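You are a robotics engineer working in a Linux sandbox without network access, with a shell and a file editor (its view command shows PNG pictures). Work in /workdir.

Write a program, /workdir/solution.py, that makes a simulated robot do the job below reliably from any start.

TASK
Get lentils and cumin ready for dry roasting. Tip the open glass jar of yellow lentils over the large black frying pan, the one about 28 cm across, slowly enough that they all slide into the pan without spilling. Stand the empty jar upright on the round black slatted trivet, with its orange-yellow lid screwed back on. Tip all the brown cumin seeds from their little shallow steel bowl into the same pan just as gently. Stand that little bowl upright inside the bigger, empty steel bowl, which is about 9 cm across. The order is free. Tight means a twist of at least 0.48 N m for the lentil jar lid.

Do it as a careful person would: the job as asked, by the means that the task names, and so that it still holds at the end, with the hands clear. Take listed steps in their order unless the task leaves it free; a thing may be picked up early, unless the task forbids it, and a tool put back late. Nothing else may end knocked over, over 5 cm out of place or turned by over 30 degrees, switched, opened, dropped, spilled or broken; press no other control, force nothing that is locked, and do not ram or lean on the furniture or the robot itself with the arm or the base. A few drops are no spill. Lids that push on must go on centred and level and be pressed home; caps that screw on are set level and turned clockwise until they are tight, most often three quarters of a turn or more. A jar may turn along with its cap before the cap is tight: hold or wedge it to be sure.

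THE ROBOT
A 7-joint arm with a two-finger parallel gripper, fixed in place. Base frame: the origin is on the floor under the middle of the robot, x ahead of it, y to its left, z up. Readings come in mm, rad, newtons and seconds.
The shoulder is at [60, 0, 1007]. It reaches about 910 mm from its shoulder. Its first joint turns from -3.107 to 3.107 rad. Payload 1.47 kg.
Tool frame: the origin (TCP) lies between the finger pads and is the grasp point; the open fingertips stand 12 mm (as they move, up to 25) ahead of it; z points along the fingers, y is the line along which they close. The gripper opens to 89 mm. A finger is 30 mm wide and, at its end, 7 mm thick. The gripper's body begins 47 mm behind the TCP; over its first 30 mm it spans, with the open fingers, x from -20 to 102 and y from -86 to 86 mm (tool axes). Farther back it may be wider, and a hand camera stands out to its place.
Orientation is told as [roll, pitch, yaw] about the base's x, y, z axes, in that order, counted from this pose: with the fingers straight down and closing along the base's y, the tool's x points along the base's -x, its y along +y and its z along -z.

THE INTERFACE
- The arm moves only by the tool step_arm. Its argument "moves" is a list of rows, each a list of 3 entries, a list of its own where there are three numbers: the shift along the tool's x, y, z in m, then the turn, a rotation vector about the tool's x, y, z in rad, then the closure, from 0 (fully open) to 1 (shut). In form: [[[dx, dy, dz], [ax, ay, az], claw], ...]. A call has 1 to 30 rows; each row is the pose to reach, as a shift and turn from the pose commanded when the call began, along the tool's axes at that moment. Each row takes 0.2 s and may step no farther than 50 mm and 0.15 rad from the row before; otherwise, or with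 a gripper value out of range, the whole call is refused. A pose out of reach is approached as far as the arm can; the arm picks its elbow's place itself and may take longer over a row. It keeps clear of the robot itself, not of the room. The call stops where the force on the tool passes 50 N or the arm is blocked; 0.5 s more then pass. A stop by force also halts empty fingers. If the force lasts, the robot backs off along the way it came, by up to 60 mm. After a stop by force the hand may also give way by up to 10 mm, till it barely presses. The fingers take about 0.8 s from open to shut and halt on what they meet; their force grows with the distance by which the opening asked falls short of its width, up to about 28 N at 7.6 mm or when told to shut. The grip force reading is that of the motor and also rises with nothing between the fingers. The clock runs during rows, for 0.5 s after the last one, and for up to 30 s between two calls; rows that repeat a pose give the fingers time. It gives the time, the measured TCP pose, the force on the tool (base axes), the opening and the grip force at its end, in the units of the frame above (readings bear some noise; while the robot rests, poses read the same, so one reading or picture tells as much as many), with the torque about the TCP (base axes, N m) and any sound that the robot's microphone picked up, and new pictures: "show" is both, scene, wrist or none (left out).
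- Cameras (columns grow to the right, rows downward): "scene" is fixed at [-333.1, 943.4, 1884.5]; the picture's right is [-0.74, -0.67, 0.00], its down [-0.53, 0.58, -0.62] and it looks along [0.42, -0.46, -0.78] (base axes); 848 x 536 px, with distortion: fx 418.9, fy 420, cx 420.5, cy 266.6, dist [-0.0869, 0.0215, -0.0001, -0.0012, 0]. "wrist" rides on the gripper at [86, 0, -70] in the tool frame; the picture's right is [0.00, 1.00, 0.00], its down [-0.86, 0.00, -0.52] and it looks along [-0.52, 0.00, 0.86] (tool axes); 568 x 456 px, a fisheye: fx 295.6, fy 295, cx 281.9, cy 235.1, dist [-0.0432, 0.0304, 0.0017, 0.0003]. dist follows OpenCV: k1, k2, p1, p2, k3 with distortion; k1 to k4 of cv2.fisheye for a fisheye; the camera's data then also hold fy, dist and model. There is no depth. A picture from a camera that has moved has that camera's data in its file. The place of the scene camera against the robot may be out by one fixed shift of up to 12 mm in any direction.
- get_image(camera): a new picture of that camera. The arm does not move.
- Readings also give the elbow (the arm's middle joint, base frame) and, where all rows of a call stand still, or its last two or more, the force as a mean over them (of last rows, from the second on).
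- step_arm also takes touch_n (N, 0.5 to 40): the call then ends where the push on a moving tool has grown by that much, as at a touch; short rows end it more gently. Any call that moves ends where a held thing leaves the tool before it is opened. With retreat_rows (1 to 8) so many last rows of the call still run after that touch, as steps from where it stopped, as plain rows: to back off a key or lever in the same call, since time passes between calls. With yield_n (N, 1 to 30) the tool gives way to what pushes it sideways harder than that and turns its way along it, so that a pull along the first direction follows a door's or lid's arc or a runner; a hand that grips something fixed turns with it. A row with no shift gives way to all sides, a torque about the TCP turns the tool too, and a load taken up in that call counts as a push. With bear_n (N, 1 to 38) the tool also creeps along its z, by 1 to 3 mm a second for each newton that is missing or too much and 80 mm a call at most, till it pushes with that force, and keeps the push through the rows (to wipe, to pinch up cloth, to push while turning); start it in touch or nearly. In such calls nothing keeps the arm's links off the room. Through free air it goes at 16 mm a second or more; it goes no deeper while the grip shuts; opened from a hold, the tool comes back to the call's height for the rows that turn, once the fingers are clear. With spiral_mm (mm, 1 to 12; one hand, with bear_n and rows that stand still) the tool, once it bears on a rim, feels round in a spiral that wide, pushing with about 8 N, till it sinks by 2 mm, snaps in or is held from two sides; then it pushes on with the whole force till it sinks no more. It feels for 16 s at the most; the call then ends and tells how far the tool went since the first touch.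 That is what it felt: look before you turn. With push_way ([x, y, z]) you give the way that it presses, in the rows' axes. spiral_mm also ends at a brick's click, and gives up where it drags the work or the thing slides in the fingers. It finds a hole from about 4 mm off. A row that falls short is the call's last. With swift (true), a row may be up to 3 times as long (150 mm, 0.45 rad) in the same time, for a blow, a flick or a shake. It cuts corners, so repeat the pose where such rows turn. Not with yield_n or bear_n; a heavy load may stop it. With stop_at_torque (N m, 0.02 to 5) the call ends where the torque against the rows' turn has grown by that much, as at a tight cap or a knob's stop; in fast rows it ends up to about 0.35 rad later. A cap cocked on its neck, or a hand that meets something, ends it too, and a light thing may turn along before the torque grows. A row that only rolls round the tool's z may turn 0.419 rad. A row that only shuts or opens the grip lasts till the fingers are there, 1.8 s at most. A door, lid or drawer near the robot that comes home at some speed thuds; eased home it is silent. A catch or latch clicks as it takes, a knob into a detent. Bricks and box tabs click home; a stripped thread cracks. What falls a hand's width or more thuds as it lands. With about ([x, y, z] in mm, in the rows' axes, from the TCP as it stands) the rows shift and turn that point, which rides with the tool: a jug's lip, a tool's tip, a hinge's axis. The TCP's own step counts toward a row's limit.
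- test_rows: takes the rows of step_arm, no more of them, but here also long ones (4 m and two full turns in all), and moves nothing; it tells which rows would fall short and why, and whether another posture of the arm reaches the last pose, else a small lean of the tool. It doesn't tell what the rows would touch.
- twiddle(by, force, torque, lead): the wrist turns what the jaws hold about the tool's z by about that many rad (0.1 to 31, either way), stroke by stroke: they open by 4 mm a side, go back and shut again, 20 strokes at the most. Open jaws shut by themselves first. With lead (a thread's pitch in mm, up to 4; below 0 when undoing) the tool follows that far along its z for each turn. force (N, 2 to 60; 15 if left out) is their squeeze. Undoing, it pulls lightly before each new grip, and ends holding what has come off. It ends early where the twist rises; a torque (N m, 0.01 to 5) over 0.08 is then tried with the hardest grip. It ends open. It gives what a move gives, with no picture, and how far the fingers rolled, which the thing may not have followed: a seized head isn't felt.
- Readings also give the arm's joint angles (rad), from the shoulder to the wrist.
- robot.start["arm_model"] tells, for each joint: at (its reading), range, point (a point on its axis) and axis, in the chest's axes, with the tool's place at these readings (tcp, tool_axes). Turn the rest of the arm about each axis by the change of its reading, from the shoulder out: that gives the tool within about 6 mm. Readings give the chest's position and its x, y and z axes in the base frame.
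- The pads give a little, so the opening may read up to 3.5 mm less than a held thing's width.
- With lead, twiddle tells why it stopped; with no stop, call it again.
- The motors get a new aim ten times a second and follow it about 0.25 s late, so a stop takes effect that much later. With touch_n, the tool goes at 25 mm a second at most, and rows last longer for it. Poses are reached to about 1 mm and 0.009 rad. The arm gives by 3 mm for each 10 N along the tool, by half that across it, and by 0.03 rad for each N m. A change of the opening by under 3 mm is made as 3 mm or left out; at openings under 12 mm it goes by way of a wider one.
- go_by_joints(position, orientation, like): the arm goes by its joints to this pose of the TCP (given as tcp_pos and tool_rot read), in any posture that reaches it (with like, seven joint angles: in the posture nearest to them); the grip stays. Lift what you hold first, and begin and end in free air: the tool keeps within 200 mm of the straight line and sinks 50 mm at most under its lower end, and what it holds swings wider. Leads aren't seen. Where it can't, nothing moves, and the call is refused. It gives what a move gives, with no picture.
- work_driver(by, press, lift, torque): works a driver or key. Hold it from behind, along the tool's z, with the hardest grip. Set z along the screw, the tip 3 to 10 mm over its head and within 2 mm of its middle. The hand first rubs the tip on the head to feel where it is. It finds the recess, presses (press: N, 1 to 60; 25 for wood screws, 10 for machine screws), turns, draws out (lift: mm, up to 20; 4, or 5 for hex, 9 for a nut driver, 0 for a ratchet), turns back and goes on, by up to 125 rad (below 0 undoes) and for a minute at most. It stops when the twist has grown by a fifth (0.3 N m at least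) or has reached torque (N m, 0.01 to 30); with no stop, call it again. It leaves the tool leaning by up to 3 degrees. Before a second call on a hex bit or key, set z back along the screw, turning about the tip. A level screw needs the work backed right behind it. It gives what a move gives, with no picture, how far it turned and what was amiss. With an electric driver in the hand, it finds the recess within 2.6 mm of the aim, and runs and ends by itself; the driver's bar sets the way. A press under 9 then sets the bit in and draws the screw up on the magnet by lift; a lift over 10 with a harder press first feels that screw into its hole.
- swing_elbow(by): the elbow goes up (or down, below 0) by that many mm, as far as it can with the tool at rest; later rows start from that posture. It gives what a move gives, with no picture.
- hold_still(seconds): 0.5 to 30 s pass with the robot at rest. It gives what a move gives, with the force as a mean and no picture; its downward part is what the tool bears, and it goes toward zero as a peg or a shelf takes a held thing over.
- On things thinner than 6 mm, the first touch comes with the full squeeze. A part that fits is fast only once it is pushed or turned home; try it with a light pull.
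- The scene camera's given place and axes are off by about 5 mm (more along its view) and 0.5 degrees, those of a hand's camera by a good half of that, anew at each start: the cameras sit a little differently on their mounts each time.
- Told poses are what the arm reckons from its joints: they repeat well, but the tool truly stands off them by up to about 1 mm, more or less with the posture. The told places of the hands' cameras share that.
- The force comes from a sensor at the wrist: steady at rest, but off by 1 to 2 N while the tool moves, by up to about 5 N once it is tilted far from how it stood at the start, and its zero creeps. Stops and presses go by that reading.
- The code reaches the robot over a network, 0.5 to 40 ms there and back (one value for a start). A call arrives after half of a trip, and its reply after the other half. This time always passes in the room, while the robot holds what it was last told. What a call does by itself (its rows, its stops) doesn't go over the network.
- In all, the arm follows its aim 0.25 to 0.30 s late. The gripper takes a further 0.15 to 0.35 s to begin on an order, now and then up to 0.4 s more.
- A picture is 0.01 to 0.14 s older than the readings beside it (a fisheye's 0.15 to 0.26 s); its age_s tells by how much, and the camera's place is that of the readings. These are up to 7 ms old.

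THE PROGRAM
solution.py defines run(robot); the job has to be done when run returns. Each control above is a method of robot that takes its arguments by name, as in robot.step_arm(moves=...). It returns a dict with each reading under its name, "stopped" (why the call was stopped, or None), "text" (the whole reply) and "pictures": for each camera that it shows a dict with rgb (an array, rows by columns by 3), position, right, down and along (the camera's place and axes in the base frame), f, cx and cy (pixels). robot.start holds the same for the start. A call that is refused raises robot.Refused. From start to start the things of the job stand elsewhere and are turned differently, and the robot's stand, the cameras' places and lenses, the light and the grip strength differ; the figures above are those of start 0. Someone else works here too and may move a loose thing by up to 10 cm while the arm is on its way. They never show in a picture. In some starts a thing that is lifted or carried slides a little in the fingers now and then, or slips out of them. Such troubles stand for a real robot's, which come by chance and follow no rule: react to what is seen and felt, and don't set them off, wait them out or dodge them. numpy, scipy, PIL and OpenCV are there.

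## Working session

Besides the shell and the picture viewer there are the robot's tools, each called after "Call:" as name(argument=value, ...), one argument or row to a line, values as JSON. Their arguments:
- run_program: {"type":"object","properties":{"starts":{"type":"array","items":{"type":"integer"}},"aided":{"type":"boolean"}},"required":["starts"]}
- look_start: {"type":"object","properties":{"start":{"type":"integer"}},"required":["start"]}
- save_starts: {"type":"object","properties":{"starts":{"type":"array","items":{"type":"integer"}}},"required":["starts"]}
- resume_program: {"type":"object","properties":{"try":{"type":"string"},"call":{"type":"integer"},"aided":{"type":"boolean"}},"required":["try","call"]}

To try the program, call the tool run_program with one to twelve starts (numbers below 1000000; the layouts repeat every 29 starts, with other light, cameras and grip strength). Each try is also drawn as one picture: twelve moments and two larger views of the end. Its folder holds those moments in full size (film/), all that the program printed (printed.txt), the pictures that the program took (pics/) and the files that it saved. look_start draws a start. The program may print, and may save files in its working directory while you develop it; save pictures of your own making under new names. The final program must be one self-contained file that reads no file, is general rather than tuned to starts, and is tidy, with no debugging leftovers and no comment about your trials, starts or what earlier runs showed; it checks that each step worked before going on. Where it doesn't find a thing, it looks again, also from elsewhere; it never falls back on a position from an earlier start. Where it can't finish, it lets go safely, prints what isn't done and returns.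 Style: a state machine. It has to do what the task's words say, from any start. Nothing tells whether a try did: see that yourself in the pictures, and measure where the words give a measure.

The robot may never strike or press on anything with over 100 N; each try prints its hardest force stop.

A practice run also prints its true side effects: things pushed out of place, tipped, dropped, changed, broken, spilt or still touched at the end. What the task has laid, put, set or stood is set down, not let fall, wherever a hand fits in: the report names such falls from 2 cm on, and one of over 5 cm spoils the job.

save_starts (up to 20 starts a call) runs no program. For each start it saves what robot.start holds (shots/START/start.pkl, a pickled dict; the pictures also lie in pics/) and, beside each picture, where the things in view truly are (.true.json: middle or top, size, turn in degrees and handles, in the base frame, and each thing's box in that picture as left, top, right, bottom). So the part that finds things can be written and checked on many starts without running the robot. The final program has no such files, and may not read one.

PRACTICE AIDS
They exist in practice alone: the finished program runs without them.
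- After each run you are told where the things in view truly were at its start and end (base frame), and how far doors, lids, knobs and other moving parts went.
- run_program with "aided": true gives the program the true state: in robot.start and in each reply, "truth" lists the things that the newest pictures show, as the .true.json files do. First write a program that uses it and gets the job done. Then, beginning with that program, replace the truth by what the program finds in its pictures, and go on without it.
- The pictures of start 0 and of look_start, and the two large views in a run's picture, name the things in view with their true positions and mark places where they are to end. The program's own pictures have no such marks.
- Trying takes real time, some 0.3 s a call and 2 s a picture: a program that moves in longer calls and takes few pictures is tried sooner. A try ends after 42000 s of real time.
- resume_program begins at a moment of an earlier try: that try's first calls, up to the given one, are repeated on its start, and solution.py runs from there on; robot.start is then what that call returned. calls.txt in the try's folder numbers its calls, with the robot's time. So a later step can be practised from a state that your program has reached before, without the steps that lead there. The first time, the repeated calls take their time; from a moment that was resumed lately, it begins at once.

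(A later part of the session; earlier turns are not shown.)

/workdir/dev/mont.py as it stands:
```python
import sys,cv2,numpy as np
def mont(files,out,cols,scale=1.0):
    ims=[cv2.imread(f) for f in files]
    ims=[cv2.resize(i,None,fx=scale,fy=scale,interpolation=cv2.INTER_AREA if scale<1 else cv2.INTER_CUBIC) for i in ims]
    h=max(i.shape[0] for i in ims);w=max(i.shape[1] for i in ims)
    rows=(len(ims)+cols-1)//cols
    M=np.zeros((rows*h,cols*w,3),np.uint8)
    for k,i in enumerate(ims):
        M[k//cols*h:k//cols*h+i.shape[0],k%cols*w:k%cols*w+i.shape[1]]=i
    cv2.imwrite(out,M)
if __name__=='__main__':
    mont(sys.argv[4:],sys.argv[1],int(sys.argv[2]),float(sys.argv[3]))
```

View /workdir/view/a.png

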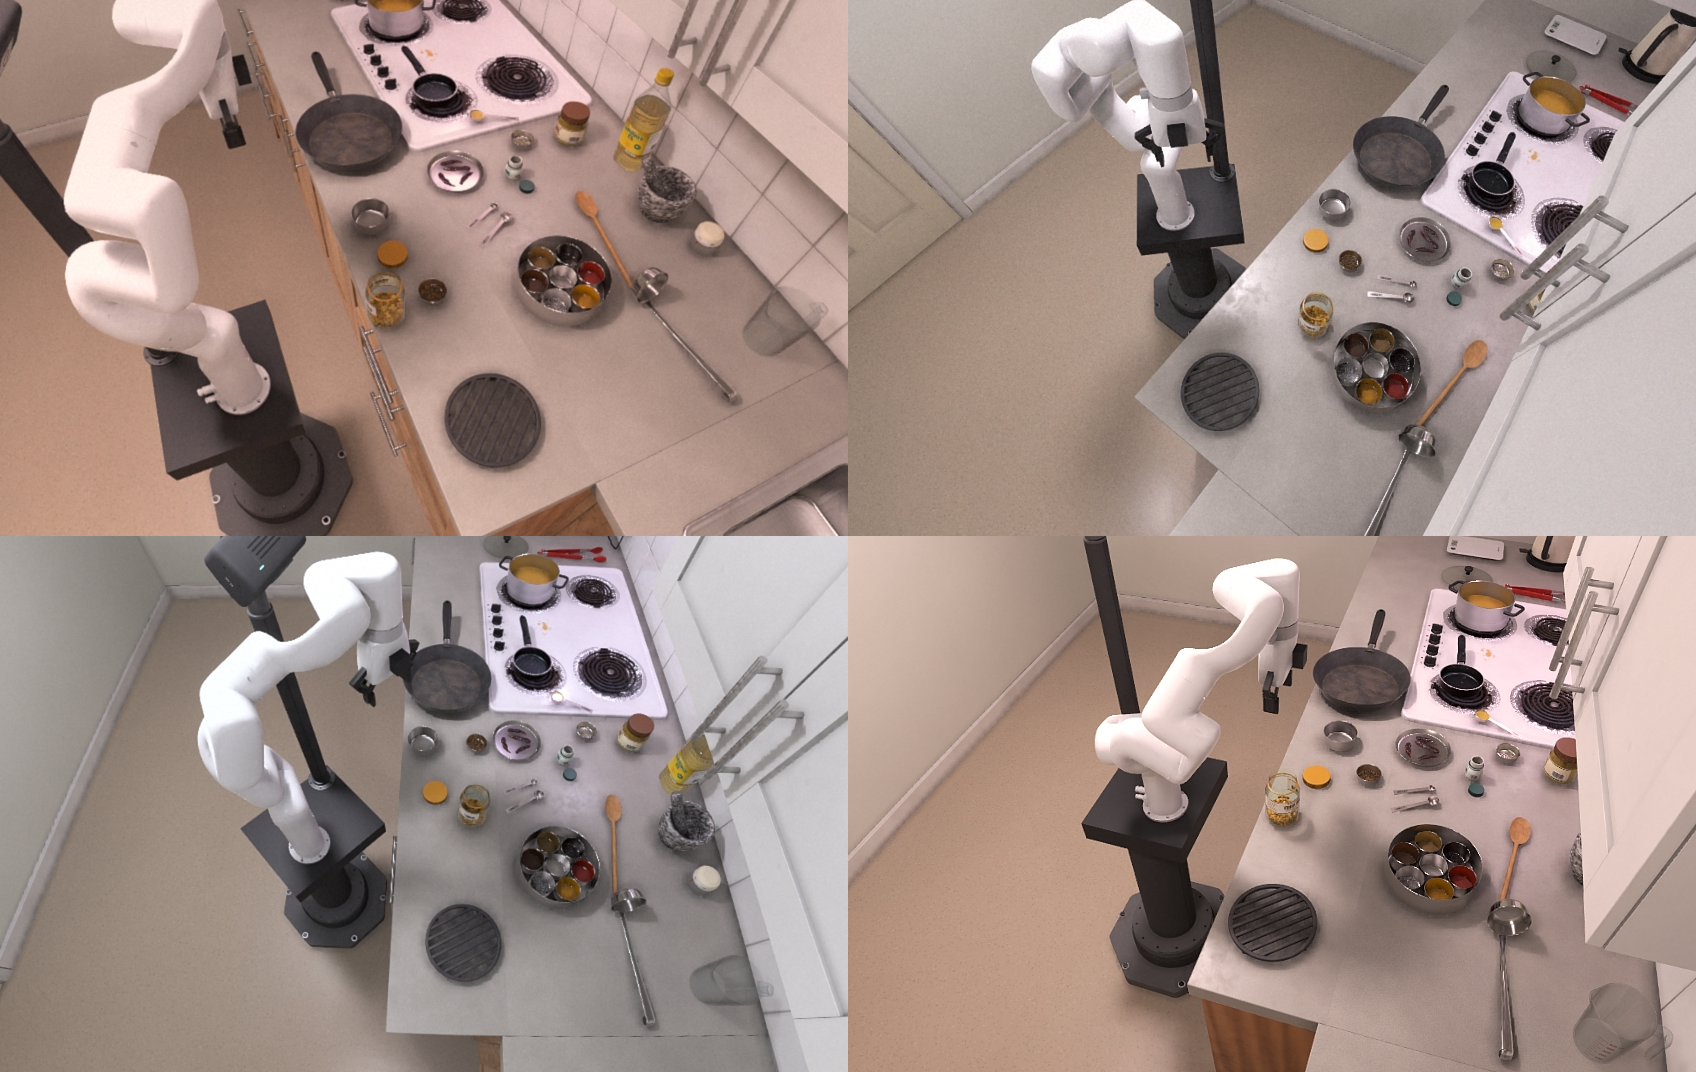

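View /workdir/view/b.png

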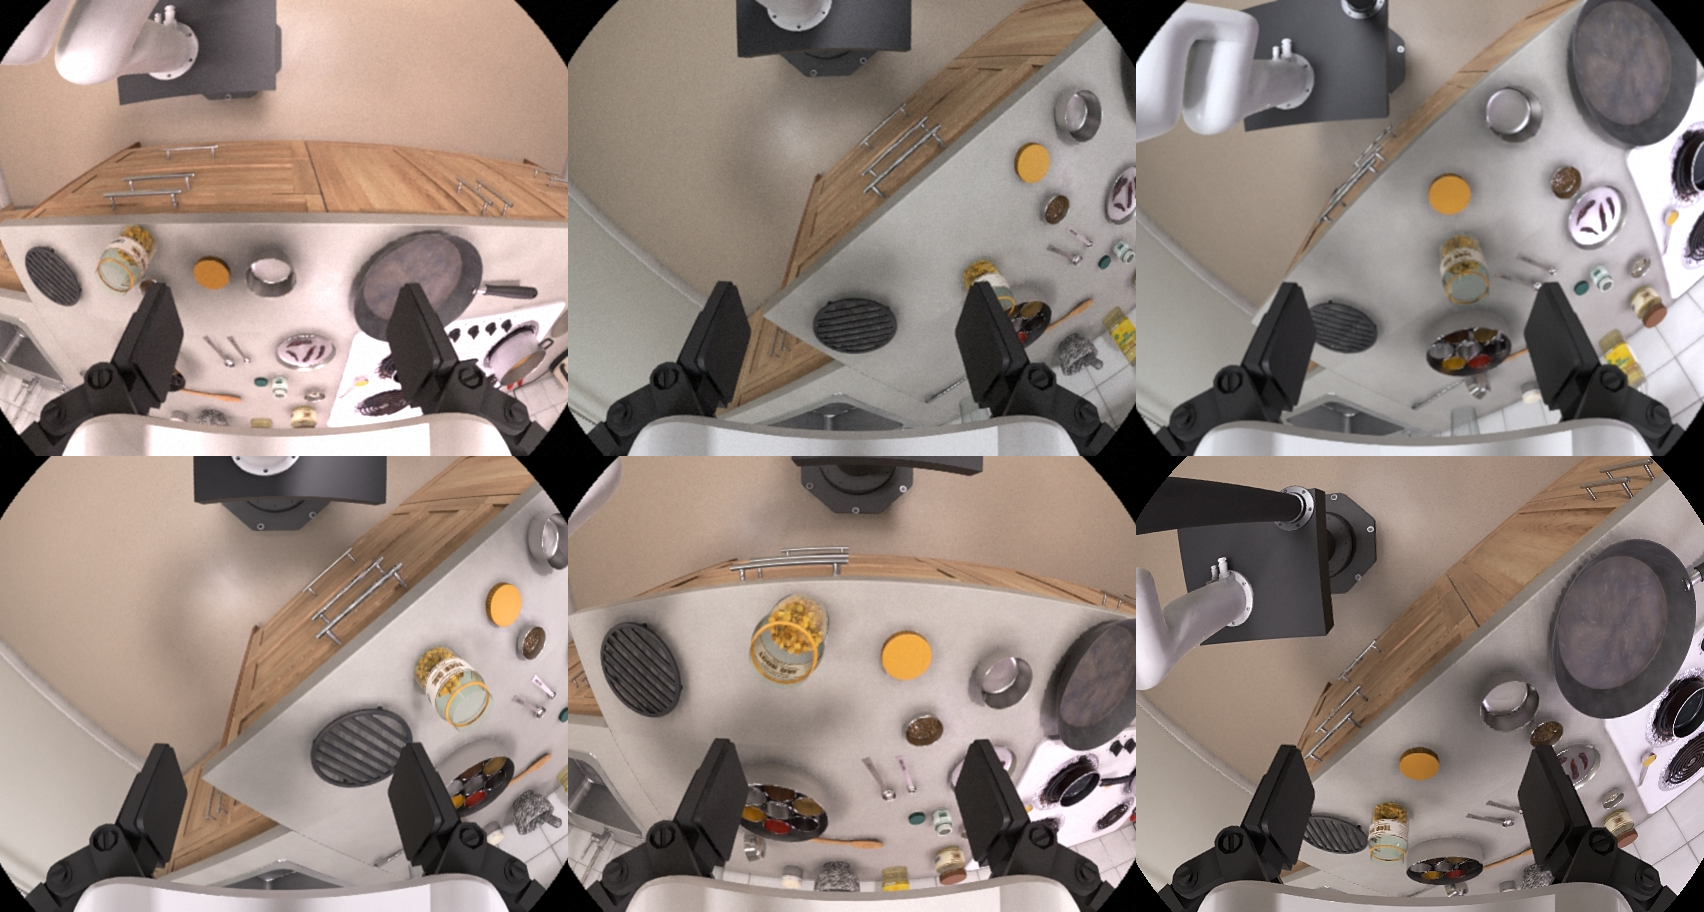

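```bash
cd /workdir; cat > dev/layout.py <<'E'
import pickle,json,numpy as np
for s in range(29):
    d=pickle.load(open(f'shots/{s}/start.pkl','rb'))
    T={}
    for ss in (s,s+29):
      for c in('scene','wrist'):
        try:
            for x in json.load(open(f'shots/{ss}/pics/000_{c}.true.json'))['things']: T[x['name']]=x
        except Exception as e: pass
    p=T['frying pan']; a=np.radians(p['yaw']); u=np.array([np.cos(a),np.sin(a)]); v=np.array([u[1],-u[0]])
    c=np.array(p['centre'][:2])-88*u
    f=lambda q:'(%4d,%4d)'%((np.array(q[:2])-c)@u,(np.array(q[:2])-c)@v)
    print(s,p['yaw'],'pan r=%d'%np.hypot(*(c-[60,0])),'shoulder',f([60,0]),*[n[:9]+f(T[n]['centre']) for n in ['lentil jar','lentil jar lid','cumin bowl','steel serving bowl','trivet','round spice box','chilli plate'] if n in T], d['joint angles'])
E
python3 dev/layout.py
```

```text
0 135.0 pan r=636 shoulder (-443,-457) lentil ja(-551,  81) lentil ja(-400, -30) cumin bow(-307,  69) steel ser(-259, -89) trivet(-795,  38) [1.246, -0.476, -0.466, 1.372, -0.257, 2.187, -2.466]
1 90.0 pan r=666 shoulder (-500,-439) lentil ja(-538, -94) lentil ja(-400, -29) cumin bow(-530,  12) steel ser(-290, -42) trivet(-829,   7) [0.946, -0.4, 0.007, 1.51, 0.005, 2.032, -2.187]
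2 135.0 pan r=706 shoulder (-492,-506) lentil ja(-602, 100) cumin bow(-402,  81) steel ser(-278, -50) trivet(-871,  24) [1.234, -0.546, -0.422, 1.543, -0.246, 2.091, -2.398]
3 135.0 pan r=638 shoulder (-491,-407) lentil ja(-462,  70) lentil ja(-399, -30) cumin bow(-233,  89) steel ser(-237, -68) trivet(-801,  42) [1.246, -0.293, 0.002, 1.328, 0.0, 2.107, -1.895]
4 135.0 pan r=672 shoulder (-492,-457) lentil ja(-555, -22) lentil ja(-399, -29) cumin bow(-377,  67) steel ser(-264, -67) trivet(-737,  19) [1.323, -0.806, -0.524, 1.791, -0.417, 2.049, -2.4]
5 135.0 pan r=706 shoulder (-492,-506) lentil ja(-505,  59) lentil ja(-399, -29) cumin bow(-393,  65) steel ser(-254,  57) trivet(-835,  22) [1.751, -0.148, 0.003, 1.475, 0.002, 1.817, -1.386]
6 135.0 pan r=706 shoulder (-492,-506) lentil ja(-540, -71) lentil ja(-399, -29) cumin bow(-359, 103) steel ser(-242, -44) trivet(-869, -11) [0.648, -0.105, 0.012, 1.429, 0.002, 1.815, -2.482]
7 90.0 pan r=629 shoulder (-450,-440) lentil ja(-542, -76) lentil ja(-400, -29) cumin bow(-360,  93) steel ser(-250,  -4) trivet(-831, -11) [1.946, -1.086, -0.634, 1.555, -0.855, 2.374, -2.218]
8 135.0 pan r=672 shoulder (-492,-457) lentil ja(-505, -36) lentil ja(-399, -29) cumin bow(-231,  63) steel ser(-283, -70) trivet(-720,   0) [1.714, -0.155, 0.009, 1.48, 0.002, 1.815, -1.419]
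9 135.0 pan r=706 shoulder (-491,-507) lentil ja(-549,  34) lentil ja(-399, -30) cumin bow(-200,  70) steel ser(-209, -38) trivet(-736,   5) [1.583, -0.141, 0.01, 1.466, 0.0, 1.815, -1.548]
10 135.0 pan r=672 shoulder (-492,-457) lentil ja(-517, -78) lentil ja(-399, -29) cumin bow(-483,  74) steel ser(-221,  47) trivet(-833,  23) [1.754, -0.15, -0.009, 1.477, -0.002, 1.815, -1.396]
11 90.0 pan r=634 shoulder (-500,-389) lentil ja(-519,  32) cumin bow(-337, 112) steel ser(-291, -27) trivet(-772,  33) [-0.686, -0.374, 0.11, 1.375, 0.047, 2.138, 2.585]
12 135.0 pan r=743 shoulder (-542,-507) lentil ja(-534,  71) cumin bow(-309,  39) steel ser(-286, -67) trivet(-723,  20) [2.065, -0.991, -0.696, 1.576, -0.773, 2.264, -2.063]
13 135.0 pan r=672 shoulder (-492,-457) lentil ja(-557,  26) lentil ja(-399, -29) cumin bow(-242,  55) steel ser(-259, -55) trivet(-756,  -5) [1.26, -0.257, 0.017, 1.253, 0.003, 2.145, -1.864]
14 135.0 pan r=673 shoulder (-442,-507) lentil ja(-533, 101) lentil ja(-399, -29) cumin bow(-388,  96) steel ser(-252, -65) trivet(-884, -14) [0.723, -0.159, -0.002, 1.485, 0.0, 1.812, -2.419]
15 135.0 pan r=706 shoulder (-492,-506) lentil ja(-567,  34) lentil ja(-399, -29) cumin bow(-252, -81) steel ser(-221,  37) trivet(-760,  29) [1.389, -0.22, 0.016, 1.543, 0.0, 1.817, -1.742]
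16 135.0 pan r=673 shoulder (-442,-507) lentil ja(-382,  94) cumin bow(-255,  69) steel ser(-293, -69) trivet(-841, -12) [1.461, -0.476, -0.731, 1.351, -0.368, 2.124, -2.553]
17 135.0 pan r=672 shoulder (-492,-457) lentil ja(-518,  67) lentil ja(-399, -29) cumin bow(-312,  70) steel ser(-230, -70) trivet(-819,  38) [1.89, -0.216, -0.143, 1.442, -0.033, 1.916, -1.401]
18 135.0 pan r=601 shoulder (-442,-407) lentil ja(-511,  70) lentil ja(-399, -29) cumin bow(-284,  78) steel ser(-254, -77) trivet(-785,  33) [1.018, -0.297, -0.307, 1.492, -0.094, 1.932, -2.454]
19 90.0 pan r=595 shoulder (-450,-390) lentil ja(-519, -51) lentil ja(-400, -29) cumin bow(-364, 102) steel ser(-210, -17) trivet(-853,   8) [1.183, -0.464, -0.447, 1.372, -0.236, 2.178, -2.499]
20 135.0 pan r=706 shoulder (-492,-506) lentil ja(-506,  71) cumin bow(-310,  72) steel ser(-247, -45) trivet(-771,   1) [1.51, -0.593, -0.552, 1.412, -0.375, 2.218, -2.334]
21 135.0 pan r=709 shoulder (-542,-457) lentil ja(-442,  65) lentil ja(-399, -30) cumin bow(-317,  77) steel ser(-270, -61) trivet(-731,  36) [0.962, -0.424, -0.187, 1.48, -0.087, 2.079, -2.395]
22 135.0 pan r=636 shoulder (-443,-457) lentil ja(-542, -10) lentil ja(-400, -30) cumin bow(-301,  78) steel ser(-280, -81) trivet(-899,  22) [1.236, -0.361, 0.037, 1.491, 0.014, 2.011, -1.866]
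23 135.0 pan r=672 shoulder (-492,-457) lentil ja(-503, -82) lentil ja(-399, -29) cumin bow(-409,  74) steel ser(-217,  16) trivet(-732,   7) [1.346, -0.175, 0.264, 1.494, 0.045, 1.817, -1.525]
24 135.0 pan r=636 shoulder (-443,-457) lentil ja(-476,  74) lentil ja(-400, -30) cumin bow(-344,  94) steel ser(-213,  19) trivet(-760,   1) [1.047, -0.161, 0.026, 1.299, 0.005, 2.004, -2.066]
25 135.0 pan r=709 shoulder (-542,-457) lentil ja(-563,  79) lentil ja(-399, -30) cumin bow(-302,  31) steel ser(-281, -79) trivet(-752,  31) chilli pl(-213, 210) [1.293, -0.112, 0.0, 1.436, 0.0, 1.815, -1.848]
26 135.0 pan r=709 shoulder (-542,-457) lentil ja(-509,  61) lentil ja(-399, -29) cumin bow(-366,  72) steel ser(-226, -82) trivet(-899,  -9) [1.744, -0.131, 0.012, 1.454, 0.003, 1.815, -1.384]
27 135.0 pan r=709 shoulder (-542,-457) lentil ja(-431, 102) lentil ja(-399, -29) cumin bow(-247,  77) steel ser(-236, -79) trivet(-882,  16) [1.749, -0.099, 0.023, 1.344, 0.002, 1.895, -1.37]
28 135.0 pan r=638 shoulder (-491,-407) lentil ja(-513, -60) lentil ja(-399, -30) cumin bow(-320,  83) steel ser(-294, -27) trivet(-833,  -3) round spi(-614, 280) [0.728, -0.178, 0.007, 1.506, 0.002, 1.815, -2.407]
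```

```bash
cd /workdir; python3 dev/mont.py view/a.png 3 0.7 shots/{5,8,10,11,12,16,20,27,28}/pics/000_scene.png
```

```text
(no output)
```

View /workdir/view/a.png

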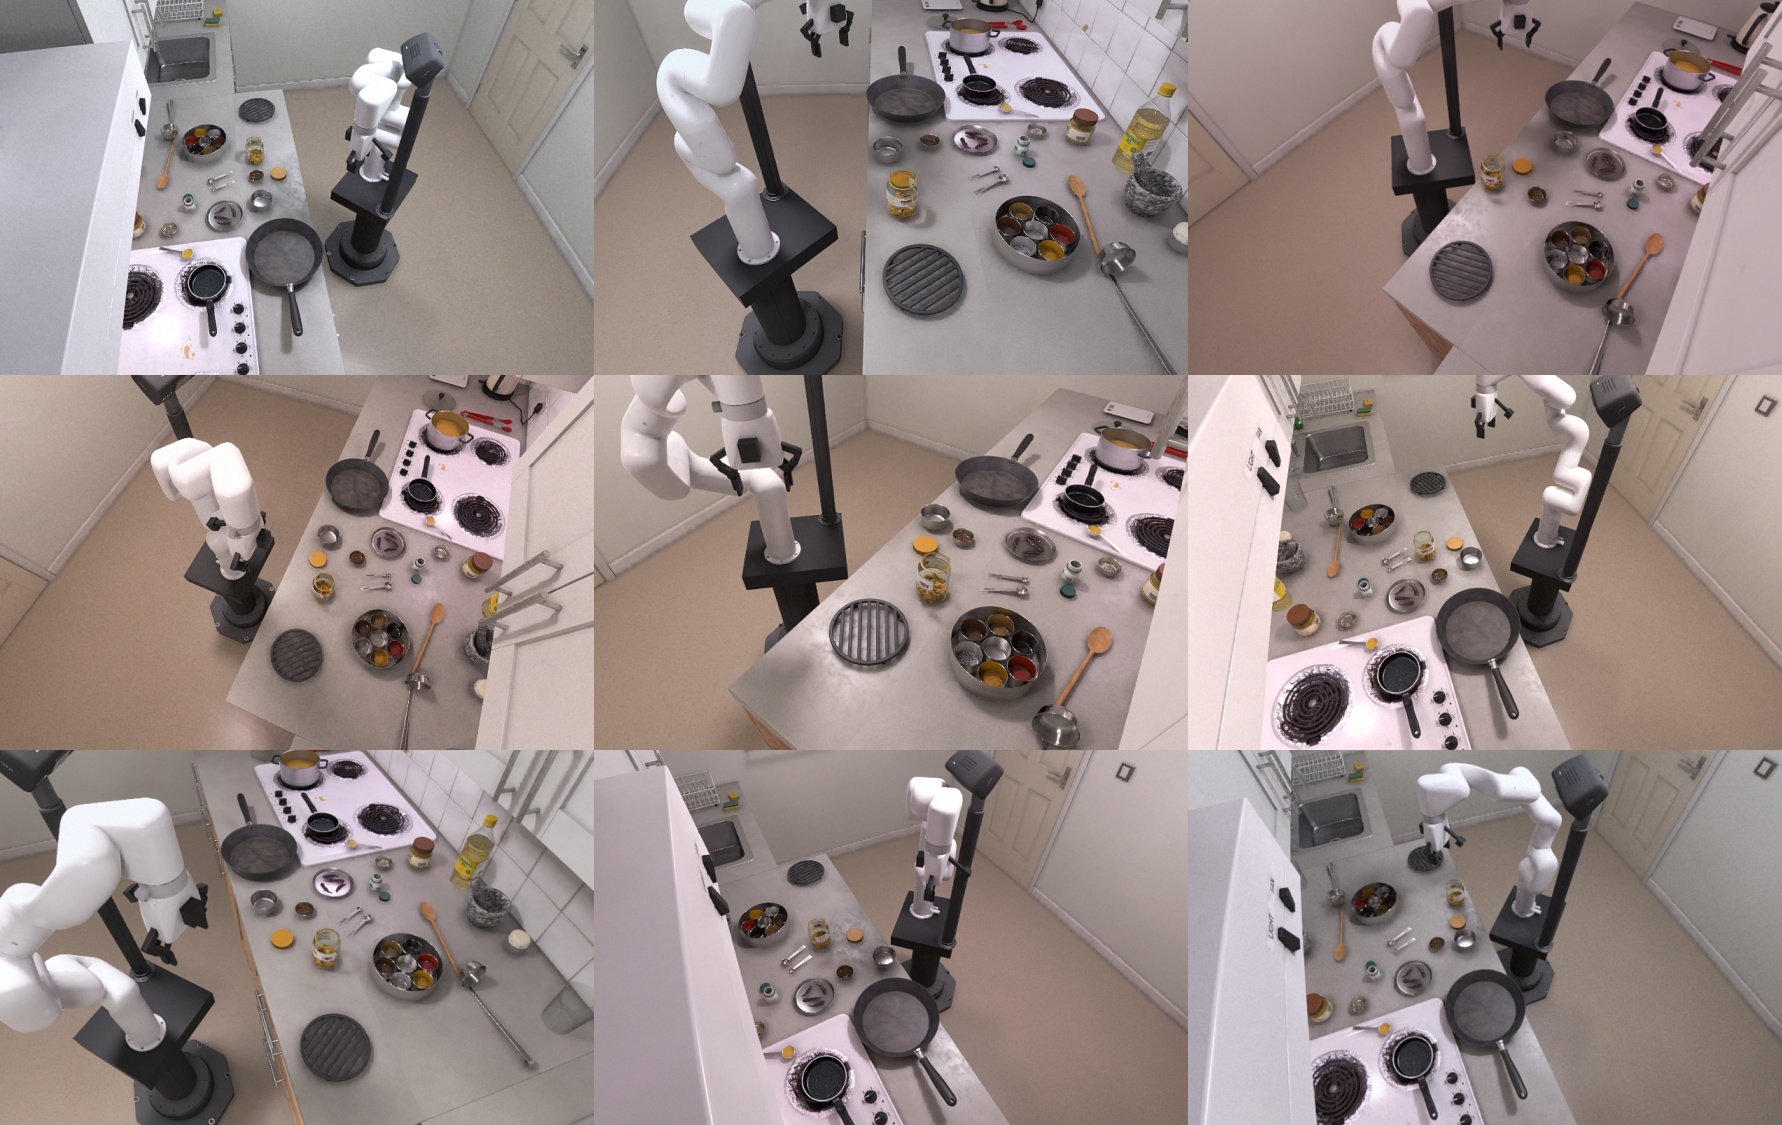

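```bash
cd /workdir; cat > dev/base.py <<'E'
import numpy as np, cv2, pickle
from scipy.spatial.transform import Rotation as Rot
R0=np.diag([-1.,1.,-1.])
def rot(rpy): return Rot.from_euler('xyz',rpy).as_matrix()@R0
def rpy_of(R): return Rot.from_matrix(R@R0.T).as_euler('xyz')
def rv(v): return Rot.from_rotvec(v).as_matrix()
def tool(yaw,lean=0.):
    """fingers down, leaning outward (toward azimuth yaw) by lean; camera on the far side of yaw is yaw+pi"""
    return rv([0,0,yaw])@rv([0,-lean,0])@R0
class Arm:
    def __init__(s,robot):
        s.r=robot; s.last=robot.start; s.sync(); s.claw=0.; s.log=[]
    def sync(s):
        s.p=np.array(s.last['tcp_pos'],float); s.R=rot(s.last['tool_rot'])
    def rows(s,poses,claw=None,**kw):
        if claw is not None: s.claw=claw
        for i in range(0,len(poses),30):
            ch=poses[i:i+30]
            mv=[[(s.R.T@(p-s.p)/1000).tolist(),Rot.from_matrix(s.R.T@R).as_rotvec().tolist(),s.claw] for p,R in ch]
            k=dict(kw)
            if i+30<len(poses): k.pop('show',None)
            s.last=s.r.step_arm(moves=mv,**k)
            s.p,s.R=ch[-1]
            if s.last['stopped']:
                print('STOPPED',s.last['text']); s.sync(); break
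        return s.last
    def line(s,p,R=None,mm=30,rad=0.1,hold=0):
        p=np.array(p,float); R=s.R if R is None else R
        w=Rot.from_matrix(s.R.T@R).as_rotvec()
        n=int(max(1,np.ceil(np.linalg.norm(p-s.p)/mm),np.ceil(np.linalg.norm(w)/rad)))
        return [(s.p+(p-s.p)*k/n,s.R@rv(w*k/n)) for k in range(1,n+1)]+[(p,R)]*hold
    def go(s,p,R=None,mm=30,rad=0.1,hold=0,**kw):
        return s.rows(s.line(p,R,mm,rad,hold),**kw)
    def rep(s,tag=''):
        l=s.last
        print(tag,'t',l['time_s'],'cmd',s.p.round(1),'err',(np.array(l['tcp_pos'])-s.p).round(1),Rot.from_matrix(rot(l['tool_rot'])@s.R.T).as_rotvec().round(3),'F',l['contact_force'],'T',l['torque'],'gap',l['finger_gap'],l['grip_force'],'q',l['joint angles'],'elb',l['elbow'],l['stopped'])
    def keep(s,tag):
        s.log.append((tag,s.last)); pickle.dump(s.log,open('log.pkl','wb'))
def truth(r):
    t=r['truth']
    if isinstance(t,dict): t=t.get('things',t)
    return {x['name']:x for x in t}
E
cat > dev/e1.py <<'E'
def run(robot):
    print(robot.start['truth'])
    T=truth(robot.start)
    a=Arm(robot)
    for name,h in (('lentil jar',1100),('lentil jar lid',1000),('cumin bowl',990),('steel serving bowl',1010)):
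        c=np.array(T[name]['centre'])
        az=np.arctan2(c[1],c[0]-60)
        a.go([a.p[0],a.p[1],1130])
        a.go([c[0],c[1],1130],tool(az),hold=1); a.rep(name)
        a.go([c[0],c[1],h],hold=2,show='wrist'); a.rep(name); a.keep(name)
    print(a.last['text'])
    a.go([a.p[0],a.p[1],1130])
    # side views
    for name,az,z,d in (('lentil jar',0.9,1000,90),('cumin bowl',1.0,1000,40),('steel serving bowl',0.9,1000,20)):
        c=np.array(T[name]['centre'])
        R=tool(az+np.pi,-0.6)
        p=np.array([c[0]-d*np.cos(az),c[1]-d*np.sin(az),z])
        print(robot.test_rows(moves=[[(a.R.T@(p-a.p)/1000).tolist(),Rot.from_matrix(a.R.T@R).as_rotvec().tolist(),0]]))
    c=np.array(T['frying pan']['centre'])
    a.go([70,600,1130],tool(1.5),hold=2,show='both'); a.rep('pan'); a.keep('pan')
    for cl in (0.12,0.3,0.6,1.0):
        a.rows([(a.p,a.R)],claw=cl,show='wrist'); a.rep('claw %s'%cl); a.keep('claw')
E
cat dev/base.py dev/e1.py > solution.py
```

```text
(no output)
```

Call:
run_program(
  starts=[0],
  aided=true,
)

```text
start 0: the program ran to its end; ended at 32 s after 21 calls; force stops 0; side effects: none; picture: runs/003_start0/film.png
truly, at the start (base frame, mm): lentil jar middle [518.0, 304.0, 976.0], turned 55.0 degrees; frying pan middle [8.0, 699.0, 958.0], turned 135.0 degrees; trivet middle [660.0, 101.0, 924.0], turned 138.0 degrees; cumin bowl middle [337.0, 468.0, 926.0], turned -135.0 degrees; steel serving bowl middle [191.0, 390.0, 935.0], turned 42.0 degrees; lentil jar lid middle [332.0, 332.0, 922.0], turned -45.0 degrees
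truly, at the end (base frame, mm): lentil jar middle [518.0, 304.0, 976.0], turned 55.0 degrees; frying pan middle [8.0, 699.0, 958.0], turned 135.0 degrees; trivet middle [660.0, 101.0, 924.0], turned 138.0 degrees; cumin bowl middle [337.0, 468.0, 926.0], turned -135.0 degrees; steel serving bowl middle [191.0, 390.0, 935.0], turned 42.0 degrees; dried chilli middle [359.0, 597.0, 922.0], turned -31.0 degrees; dried chilli middle [349.0, 663.0, 922.0], turned 35.0 degrees; chilli plate middle [371.0, 633.0, 923.0], turned -45.0 degrees; front right knob middle [73.0, 890.0, 932.0], turned to 0.0 degrees (shut 0.0, open 180.0); dried chilli middle [370.0, 646.0, 923.0], turned -149.0 degrees; dried chilli middle [402.0, 627.0, 922.0], turned 73.0 degrees; small frying pan middle [161.0, 930.0, 957.0], turned 141.0 degrees; lentil jar lid middle [332.0, 332.0, 922.0], turned -45.0 degrees; front right coil middle [231.0, 889.0, 928.0], turned to -0.0 degrees (shut 0.0, open 100.0); back right knob middle [27.0, 936.0, 932.0], turned to 0.0 degrees (shut 0.0, open 180.0); small drip bowl middle [233.0, 891.0, 908.0], turned -45.0 degrees
truly, parts that move: top right drawer unit pan drawer slides from 0 (shut) to 475 (open) mm: 0 at the start, 0 to 0 on the way, 0 at the end; front right knob turns from 0 (shut) to 180 (open) degrees: 0 at the start, 0 to 0 on the way, 0 at the end; front right coil turns from 0 (shut) to 100 (open) degrees: -0 at the start, -0 to -0 on the way, -0 at the end; back right knob turns from 0 (shut) to 180 (open) degrees: 0 at the start, 0 to 0 on the way, 0 at the end
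 937.0]}, {'name': 'steel serving bowl', 'centre': [191.0, 390.0, 935.0], 'size': [88.0, 88.0, 40.0], 'yaw': 42.0, 'tilt': 0, 'foot_top_z': [915.0, 955.0]}, {'name': 'lentil jar lid', 'centre': [332.0, 332.0, 922.0], 'size': [69.0, 68.0, 15.0], 'yaw': -45.0, 'tilt': 0, 'foot_top_z': [915.0, 930.0]}, {'name': 'dried chilli', 'centre': [359.0, 597.0, 922.0], 'size': [62.0, 18.0, 6.0], 'yaw': -31.0, 'tilt': 0, 'foot_top_z': [919.0, 925.0]}, {'name': 'chilli plate', 'centre': [371.0, 633.0, 923.0], 'size': [144.0, 140.0, 15.0], 'yaw': -45.0, 'tilt': 0, 'foot_top_z': [915.0, 930.0]}, {'name': 'dried chilli', 'centre': [349.0, 663.0, 922.0], 'size': [60.0, 16.0, 6.0], 'yaw': 35.0, 'tilt': 0, 'foot_top_z': [919.0, 924.0]}, {'name': 'quarter teaspoon', 'centre': [482.0, 523.0, 916.0], 'size': [103.0, 17.0, 9.0], 'yaw': -113.0, 'tilt': 5, 'foot_top_z': [907.0, 925.0], 'handles': [[481.0, 522.0, 920.0]]}, {'name': 'dried chilli', 'centre': [402.0, 627.0, 922.0], 'size': [56.0, 17.0, 5.0], 'yaw': 73.0, 'tilt': 0, 'foot_top_z': [919.0, 924.0]}, {'name': 'dried chilli', 'centre': [370.0, 646.0, 923.0], 'size': [72.0, 17.0, 7.0], 'yaw': -149.0, 'tilt': 0, 'foot_top_z': [919.0, 926.0]}, {'name': 'measuring teaspoon', 'centre': [524.0, 494.0, 917.0], 'size': [118.0, 27.0, 14.0], 'yaw': -107.0, 'tilt': 7, 'foot_top_z': [902.0, 931.0], 'handles': [[522.0, 488.0, 922.0]]}], 'pictures': {}}
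pan t 27.0 cmd [  70.  600. 1130.] err [  3.2 -28.   -0.6] [ 0.005 -0.003 -0.038] F [0.0, 0.1, 0.5] T [-0.02, 0.01, 0.0] gap 88.9 0.1 q [1.602, 0.412, -0.08, 1.03, 0.028, 1.695, -3.072] elb [59.1, 165.1, 1255.0] None
claw 0.12 t 28.1 cmd [  70.  600. 1130.] err [  3.2 -28.   -0.7] [ 0.005 -0.003 -0.038] F [0.2, -0.2, 0.5] T [0.02, 0.04, 0.0] gap 78.0 0.0 q [1.602, 0.412, -0.08, 1.03, 0.028, 1.695, -3.072] elb [59.1, 165.1, 1255.0] None
claw 0.3 t 29.3 cmd [  70.  600. 1130.] err [  3.2 -28.   -0.7] [ 0.005 -0.003 -0.038] F [0.0, -0.1, 0.5] T [0.0, 0.0, -0.01] gap 61.9 0.0 q [1.602, 0.412, -0.08, 1.03, 0.028, 1.695, -3.072] elb [59.1, 165.1, 1255.0] None
claw 0.6 t 30.7 cmd [  70.  600. 1130.] err [  3.2 -28.   -0.7] [ 0.005 -0.003 -0.038] F [0.0, 0.1, 0.4] T [-0.02, 0.01, 0.0] gap 35.9 0.1 q [1.602, 0.412, -0.08, 1.03, 0.028, 1.695, -3.072] elb [59.1, 165.1, 1255.0] None
claw 1.0 t 32.0 cmd [  70.  600. 1130.] err [  3.2 -28.   -0.7] [ 0.005 -0.003 -0.038] F [0.2, -0.2, 0.4] T [0.02, 0.04, 0.0] gap 0.0 22.2 q [1.602, 0.412, -0.08, 1.03, 0.028, 1.695, -3.072] elb [59.1, 165.1, 1255.0] None
```

```bash
cd /workdir; ls runs/003_start0 runs/003_start0/pics; cut -c1-420 runs/003_start0/printed.txt | grep -v "^truth"; cat runs/003_start0/calls.txt | cut -c1-150| head -8; python3 dev/mont.py view/a.png 3 1.1 $(ls runs/003_start0/pics/*wrist.png | head -7)
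```

```text
runs/003_start0:
calls.txt
film
film.png
log.pkl
pics
printed.txt
solution.py

runs/003_start0/pics:
000_scene.json
000_scene.png
000_wrist.json
000_wrist.png
004_wrist.json
004_wrist.png
007_wrist.json
007_wrist.png
011_wrist.json
011_wrist.png
015_wrist.json
015_wrist.png
021_scene.json
021_scene.png
021_wrist.json
021_wrist.png
022_wrist.json
022_wrist.png
023_wrist.json
023_wrist.png
024_wrist.json
024_wrist.png
025_wrist.json
025_wrist.png
[{'name': 'lentil jar', 'centre': [518.0, 304.0, 976.0], 'size': [78.0, 78.0, 123.0], 'yaw': 55.0, 'tilt': 0, 'foot_top_z': [915.0, 1038.0]}, {'name': 'frying pan', 'centre': [8.0, 699.0, 958.0], 'size': [456.0, 280.0, 86.0], 'yaw': 135.0, 'tilt': 0, 'foot_top_z': [915.0, 1001.0], 'handles': [[-105.0, 811.0, 979.0]]}, {'name': 'trivet', 'centre': [660.0, 101.0, 924.0], 'size': [180.0, 180.0, 18.0], 'yaw': 138.0, 'til
lentil jar t 5.4 cmd [ 518.  304. 1130.] err [ 0.  -0.1 -0.3] [-0.002 -0.004 -0.005] F [-0.2, 0.1, 0.2] T [-0.03, -0.02, -0.01] gap 88.9 0.0 q [2.918, -0.81, -1.503, 1.117, -0.883, 1.925, -2.676] elb [276.2, 4.9, 1212.1] None
lentil jar t 6.6 cmd [ 518.  304. 1100.] err [ 0.4 -0.3  0. ] [-0.001 -0.003 -0.005] F [0.0, 0.2, 0.4] T [-0.02, -0.01, 0.0] gap 88.9 0.1 q [2.838, -0.843, -1.478, 1.251, -0.887, 1.848, -2.639] elb [280.8, -14.1, 1205.9] None
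lentil jar lid t 9.7 cmd [ 332.  332. 1130.] err [-0.6  0.1 -0.2] [-0.002  0.001  0.001] F [0.2, 0.2, -0.1] T [-0.03, 0.04, -0.01] gap 88.9 0.2 q [2.646, -0.815, -1.072, 1.672, -0.726, 1.854, -2.522] elb [254.0, -53.1, 1226.0] None
lentil jar lid t 11.7 cmd [ 332.  332. 1000.] err [ 0.2 -0.2 -0.5] [-0.002  0.001 -0.001] F [0.1, -0.1, 0.3] T [0.01, 0.0, 0.0] gap 88.9 0.2 q [2.559, -0.967, -1.185, 2.039, -0.866, 1.592, -2.442] elb [278.8, -86.0, 1189.9] None
cumin bowl t 14.8 cmd [ 337.  468. 1130.] err [ -2.6 -37.3  -0.8] [ 0.004  0.    -0.038] F [-0.8, 0.3, -0.1] T [-0.03, -0.09, 0.02] gap 88.9 0.0 q [3.07, -0.546, -1.592, 1.374, -0.553, 1.726, -2.763] elb [216.9, 41.0, 1257.0] None
cumin bowl t 16.7 cmd [337. 468. 990.] err [ -1.9 -37.6  -0.6] [ 0.004 -0.    -0.04 ] F [0.1, -0.3, 0.0] T [0.05, 0.04, 0.02] gap 88.9 0.1 q [2.922, -0.63, -1.602, 1.794, -0.646, 1.368, -2.679] elb [241.1, 13.1, 1243.0] None
steel serving bowl t 20.2 cmd [ 191.  390. 1130.] err [ -4.9 -33.2  -1.3] [ 0.007 -0.002 -0.041] F [0.1, -0.2, 0.1] T [0.03, 0.02, 0.0] gap 88.9 0.1 q [2.534, -0.646, -0.869, 1.874, -0.487, 1.698, -2.639] elb [205.9, -51.8, 1261.0] None
steel serving bowl t 22.0 cmd [ 191.  390. 1010.] err [ -4.5 -31.9  -1.5] [ 0.007 -0.002 -0.041] F [0.2, -0.5, 0.3] T [0.07, 0.04, 0.0] gap 88.9 0.0 q [2.499, -0.726, -0.983, 2.218, -0.599, 1.407, -2.585] elb [224.1, -67.9, 1245.0] None
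time_s: 22.0
tcp_pos: [186.5, 358.1, 1008.5]
tool_rot: [0.0, -0.007, 1.206]
contact_force: [0.2, -0.5, 0.3]
mean force: [0.23, -0.29, -0.14]
torque: [0.07, 0.04, 0.0]
finger_gap: 88.9
grip_force: 0.0
joint angles: [2.499, -0.726, -0.983, 2.218, -0.599, 1.407, -2.585]
elbow: [224.1, -67.9, 1245.0]
joints allow a turn about the tool's z of: [6.109, -0.873]
chest position: [0.0, 0.1, 1007.0]
chest axes: [[1.0, 0.0, 0.0], [0.0, 1.0, 0.0], [0.0, 0.0, 1.0]]
{'stopped': None, 'text': 'would fall short: row 1 (row 1: joint 1, 7 at its end (1 is at the shoulder); short by 241.0 mm and 1.99 rad; another posture of the arm reaches the last pose)', 'would fall short': 'row 1 (row 1: joint 1, 7 at its end (1 is at the shoulder); short by 241.0 mm and 1.99 rad; another posture of the arm reaches the last pose)', 'truth': [{'name': 'lentil jar', 'centre': [518.0, 304.0, 976.0], 
{'stopped': None, 'text': 'would fall short: row 1 (row 1: joint 1, 7 at its end (1 is at the shoulder); short by 135.0 mm and 2.112 rad; another posture of the arm reaches the last pose)', 'would fall short': 'row 1 (row 1: joint 1, 7 at its end (1 is at the shoulder); short by 135.0 mm and 2.112 rad; another posture of the arm reaches the last pose)', 'truth': [{'name': 'lentil jar', 'centre': [518.0, 304.0, 976.0]
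{'stopped': None, 'text': 'would fall short: row 1 (row 1: joint 1, 7 at its end (1 is at the shoulder); short by 89.0 mm and 1.92 rad; another posture of the arm reaches the last pose)', 'would fall short': 'row 1 (row 1: joint 1, 7 at its end (1 is at the shoulder); short by 89.0 mm and 1.92 rad; another posture of the arm reaches the last pose)', 'truth': [{'name': 'lentil jar', 'centre': [518.0, 304.0, 976.0], 's
pan t 27.0 cmd [  70.  600. 1130.] err [  3.2 -28.   -0.6] [ 0.005 -0.003 -0.038] F [0.0, 0.1, 0.5] T [-0.02, 0.01, 0.0] gap 88.9 0.1 q [1.602, 0.412, -0.08, 1.03, 0.028, 1.695, -3.072] elb [59.1, 165.1, 1255.0] None
claw 0.12 t 28.1 cmd [  70.  600. 1130.] err [  3.2 -28.   -0.7] [ 0.005 -0.003 -0.038] F [0.2, -0.2, 0.5] T [0.02, 0.04, 0.0] gap 78.0 0.0 q [1.602, 0.412, -0.08, 1.03, 0.028, 1.695, -3.072] elb [59.1, 165.1, 1255.0] None
claw 0.3 t 29.3 cmd [  70.  600. 1130.] err [  3.2 -28.   -0.7] [ 0.005 -0.003 -0.038] F [0.0, -0.1, 0.5] T [0.0, 0.0, -0.01] gap 61.9 0.0 q [1.602, 0.412, -0.08, 1.03, 0.028, 1.695, -3.072] elb [59.1, 165.1, 1255.0] None
claw 0.6 t 30.7 cmd [  70.  600. 1130.] err [  3.2 -28.   -0.7] [ 0.005 -0.003 -0.038] F [0.0, 0.1, 0.4] T [-0.02, 0.01, 0.0] gap 35.9 0.1 q [1.602, 0.412, -0.08, 1.03, 0.028, 1.695, -3.072] elb [59.1, 165.1, 1255.0] None
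claw 1.0 t 32.0 cmd [  70.  600. 1130.] err [  3.2 -28.   -0.7] [ 0.005 -0.003 -0.038] F [0.2, -0.2, 0.4] T [0.02, 0.04, 0.0] gap 0.0 22.2 q [1.602, 0.412, -0.08, 1.03, 0.028, 1.695, -3.072] elb [59.1, 165.1, 1255.0] None
1 1.8 s step_arm
2 5.4 s step_arm
3 6.6 s step_arm
4 7.5 s step_arm
5 9.7 s step_arm
6 11.7 s step_arm
7 13.2 s step_arm
8 14.8 s step_arm
```

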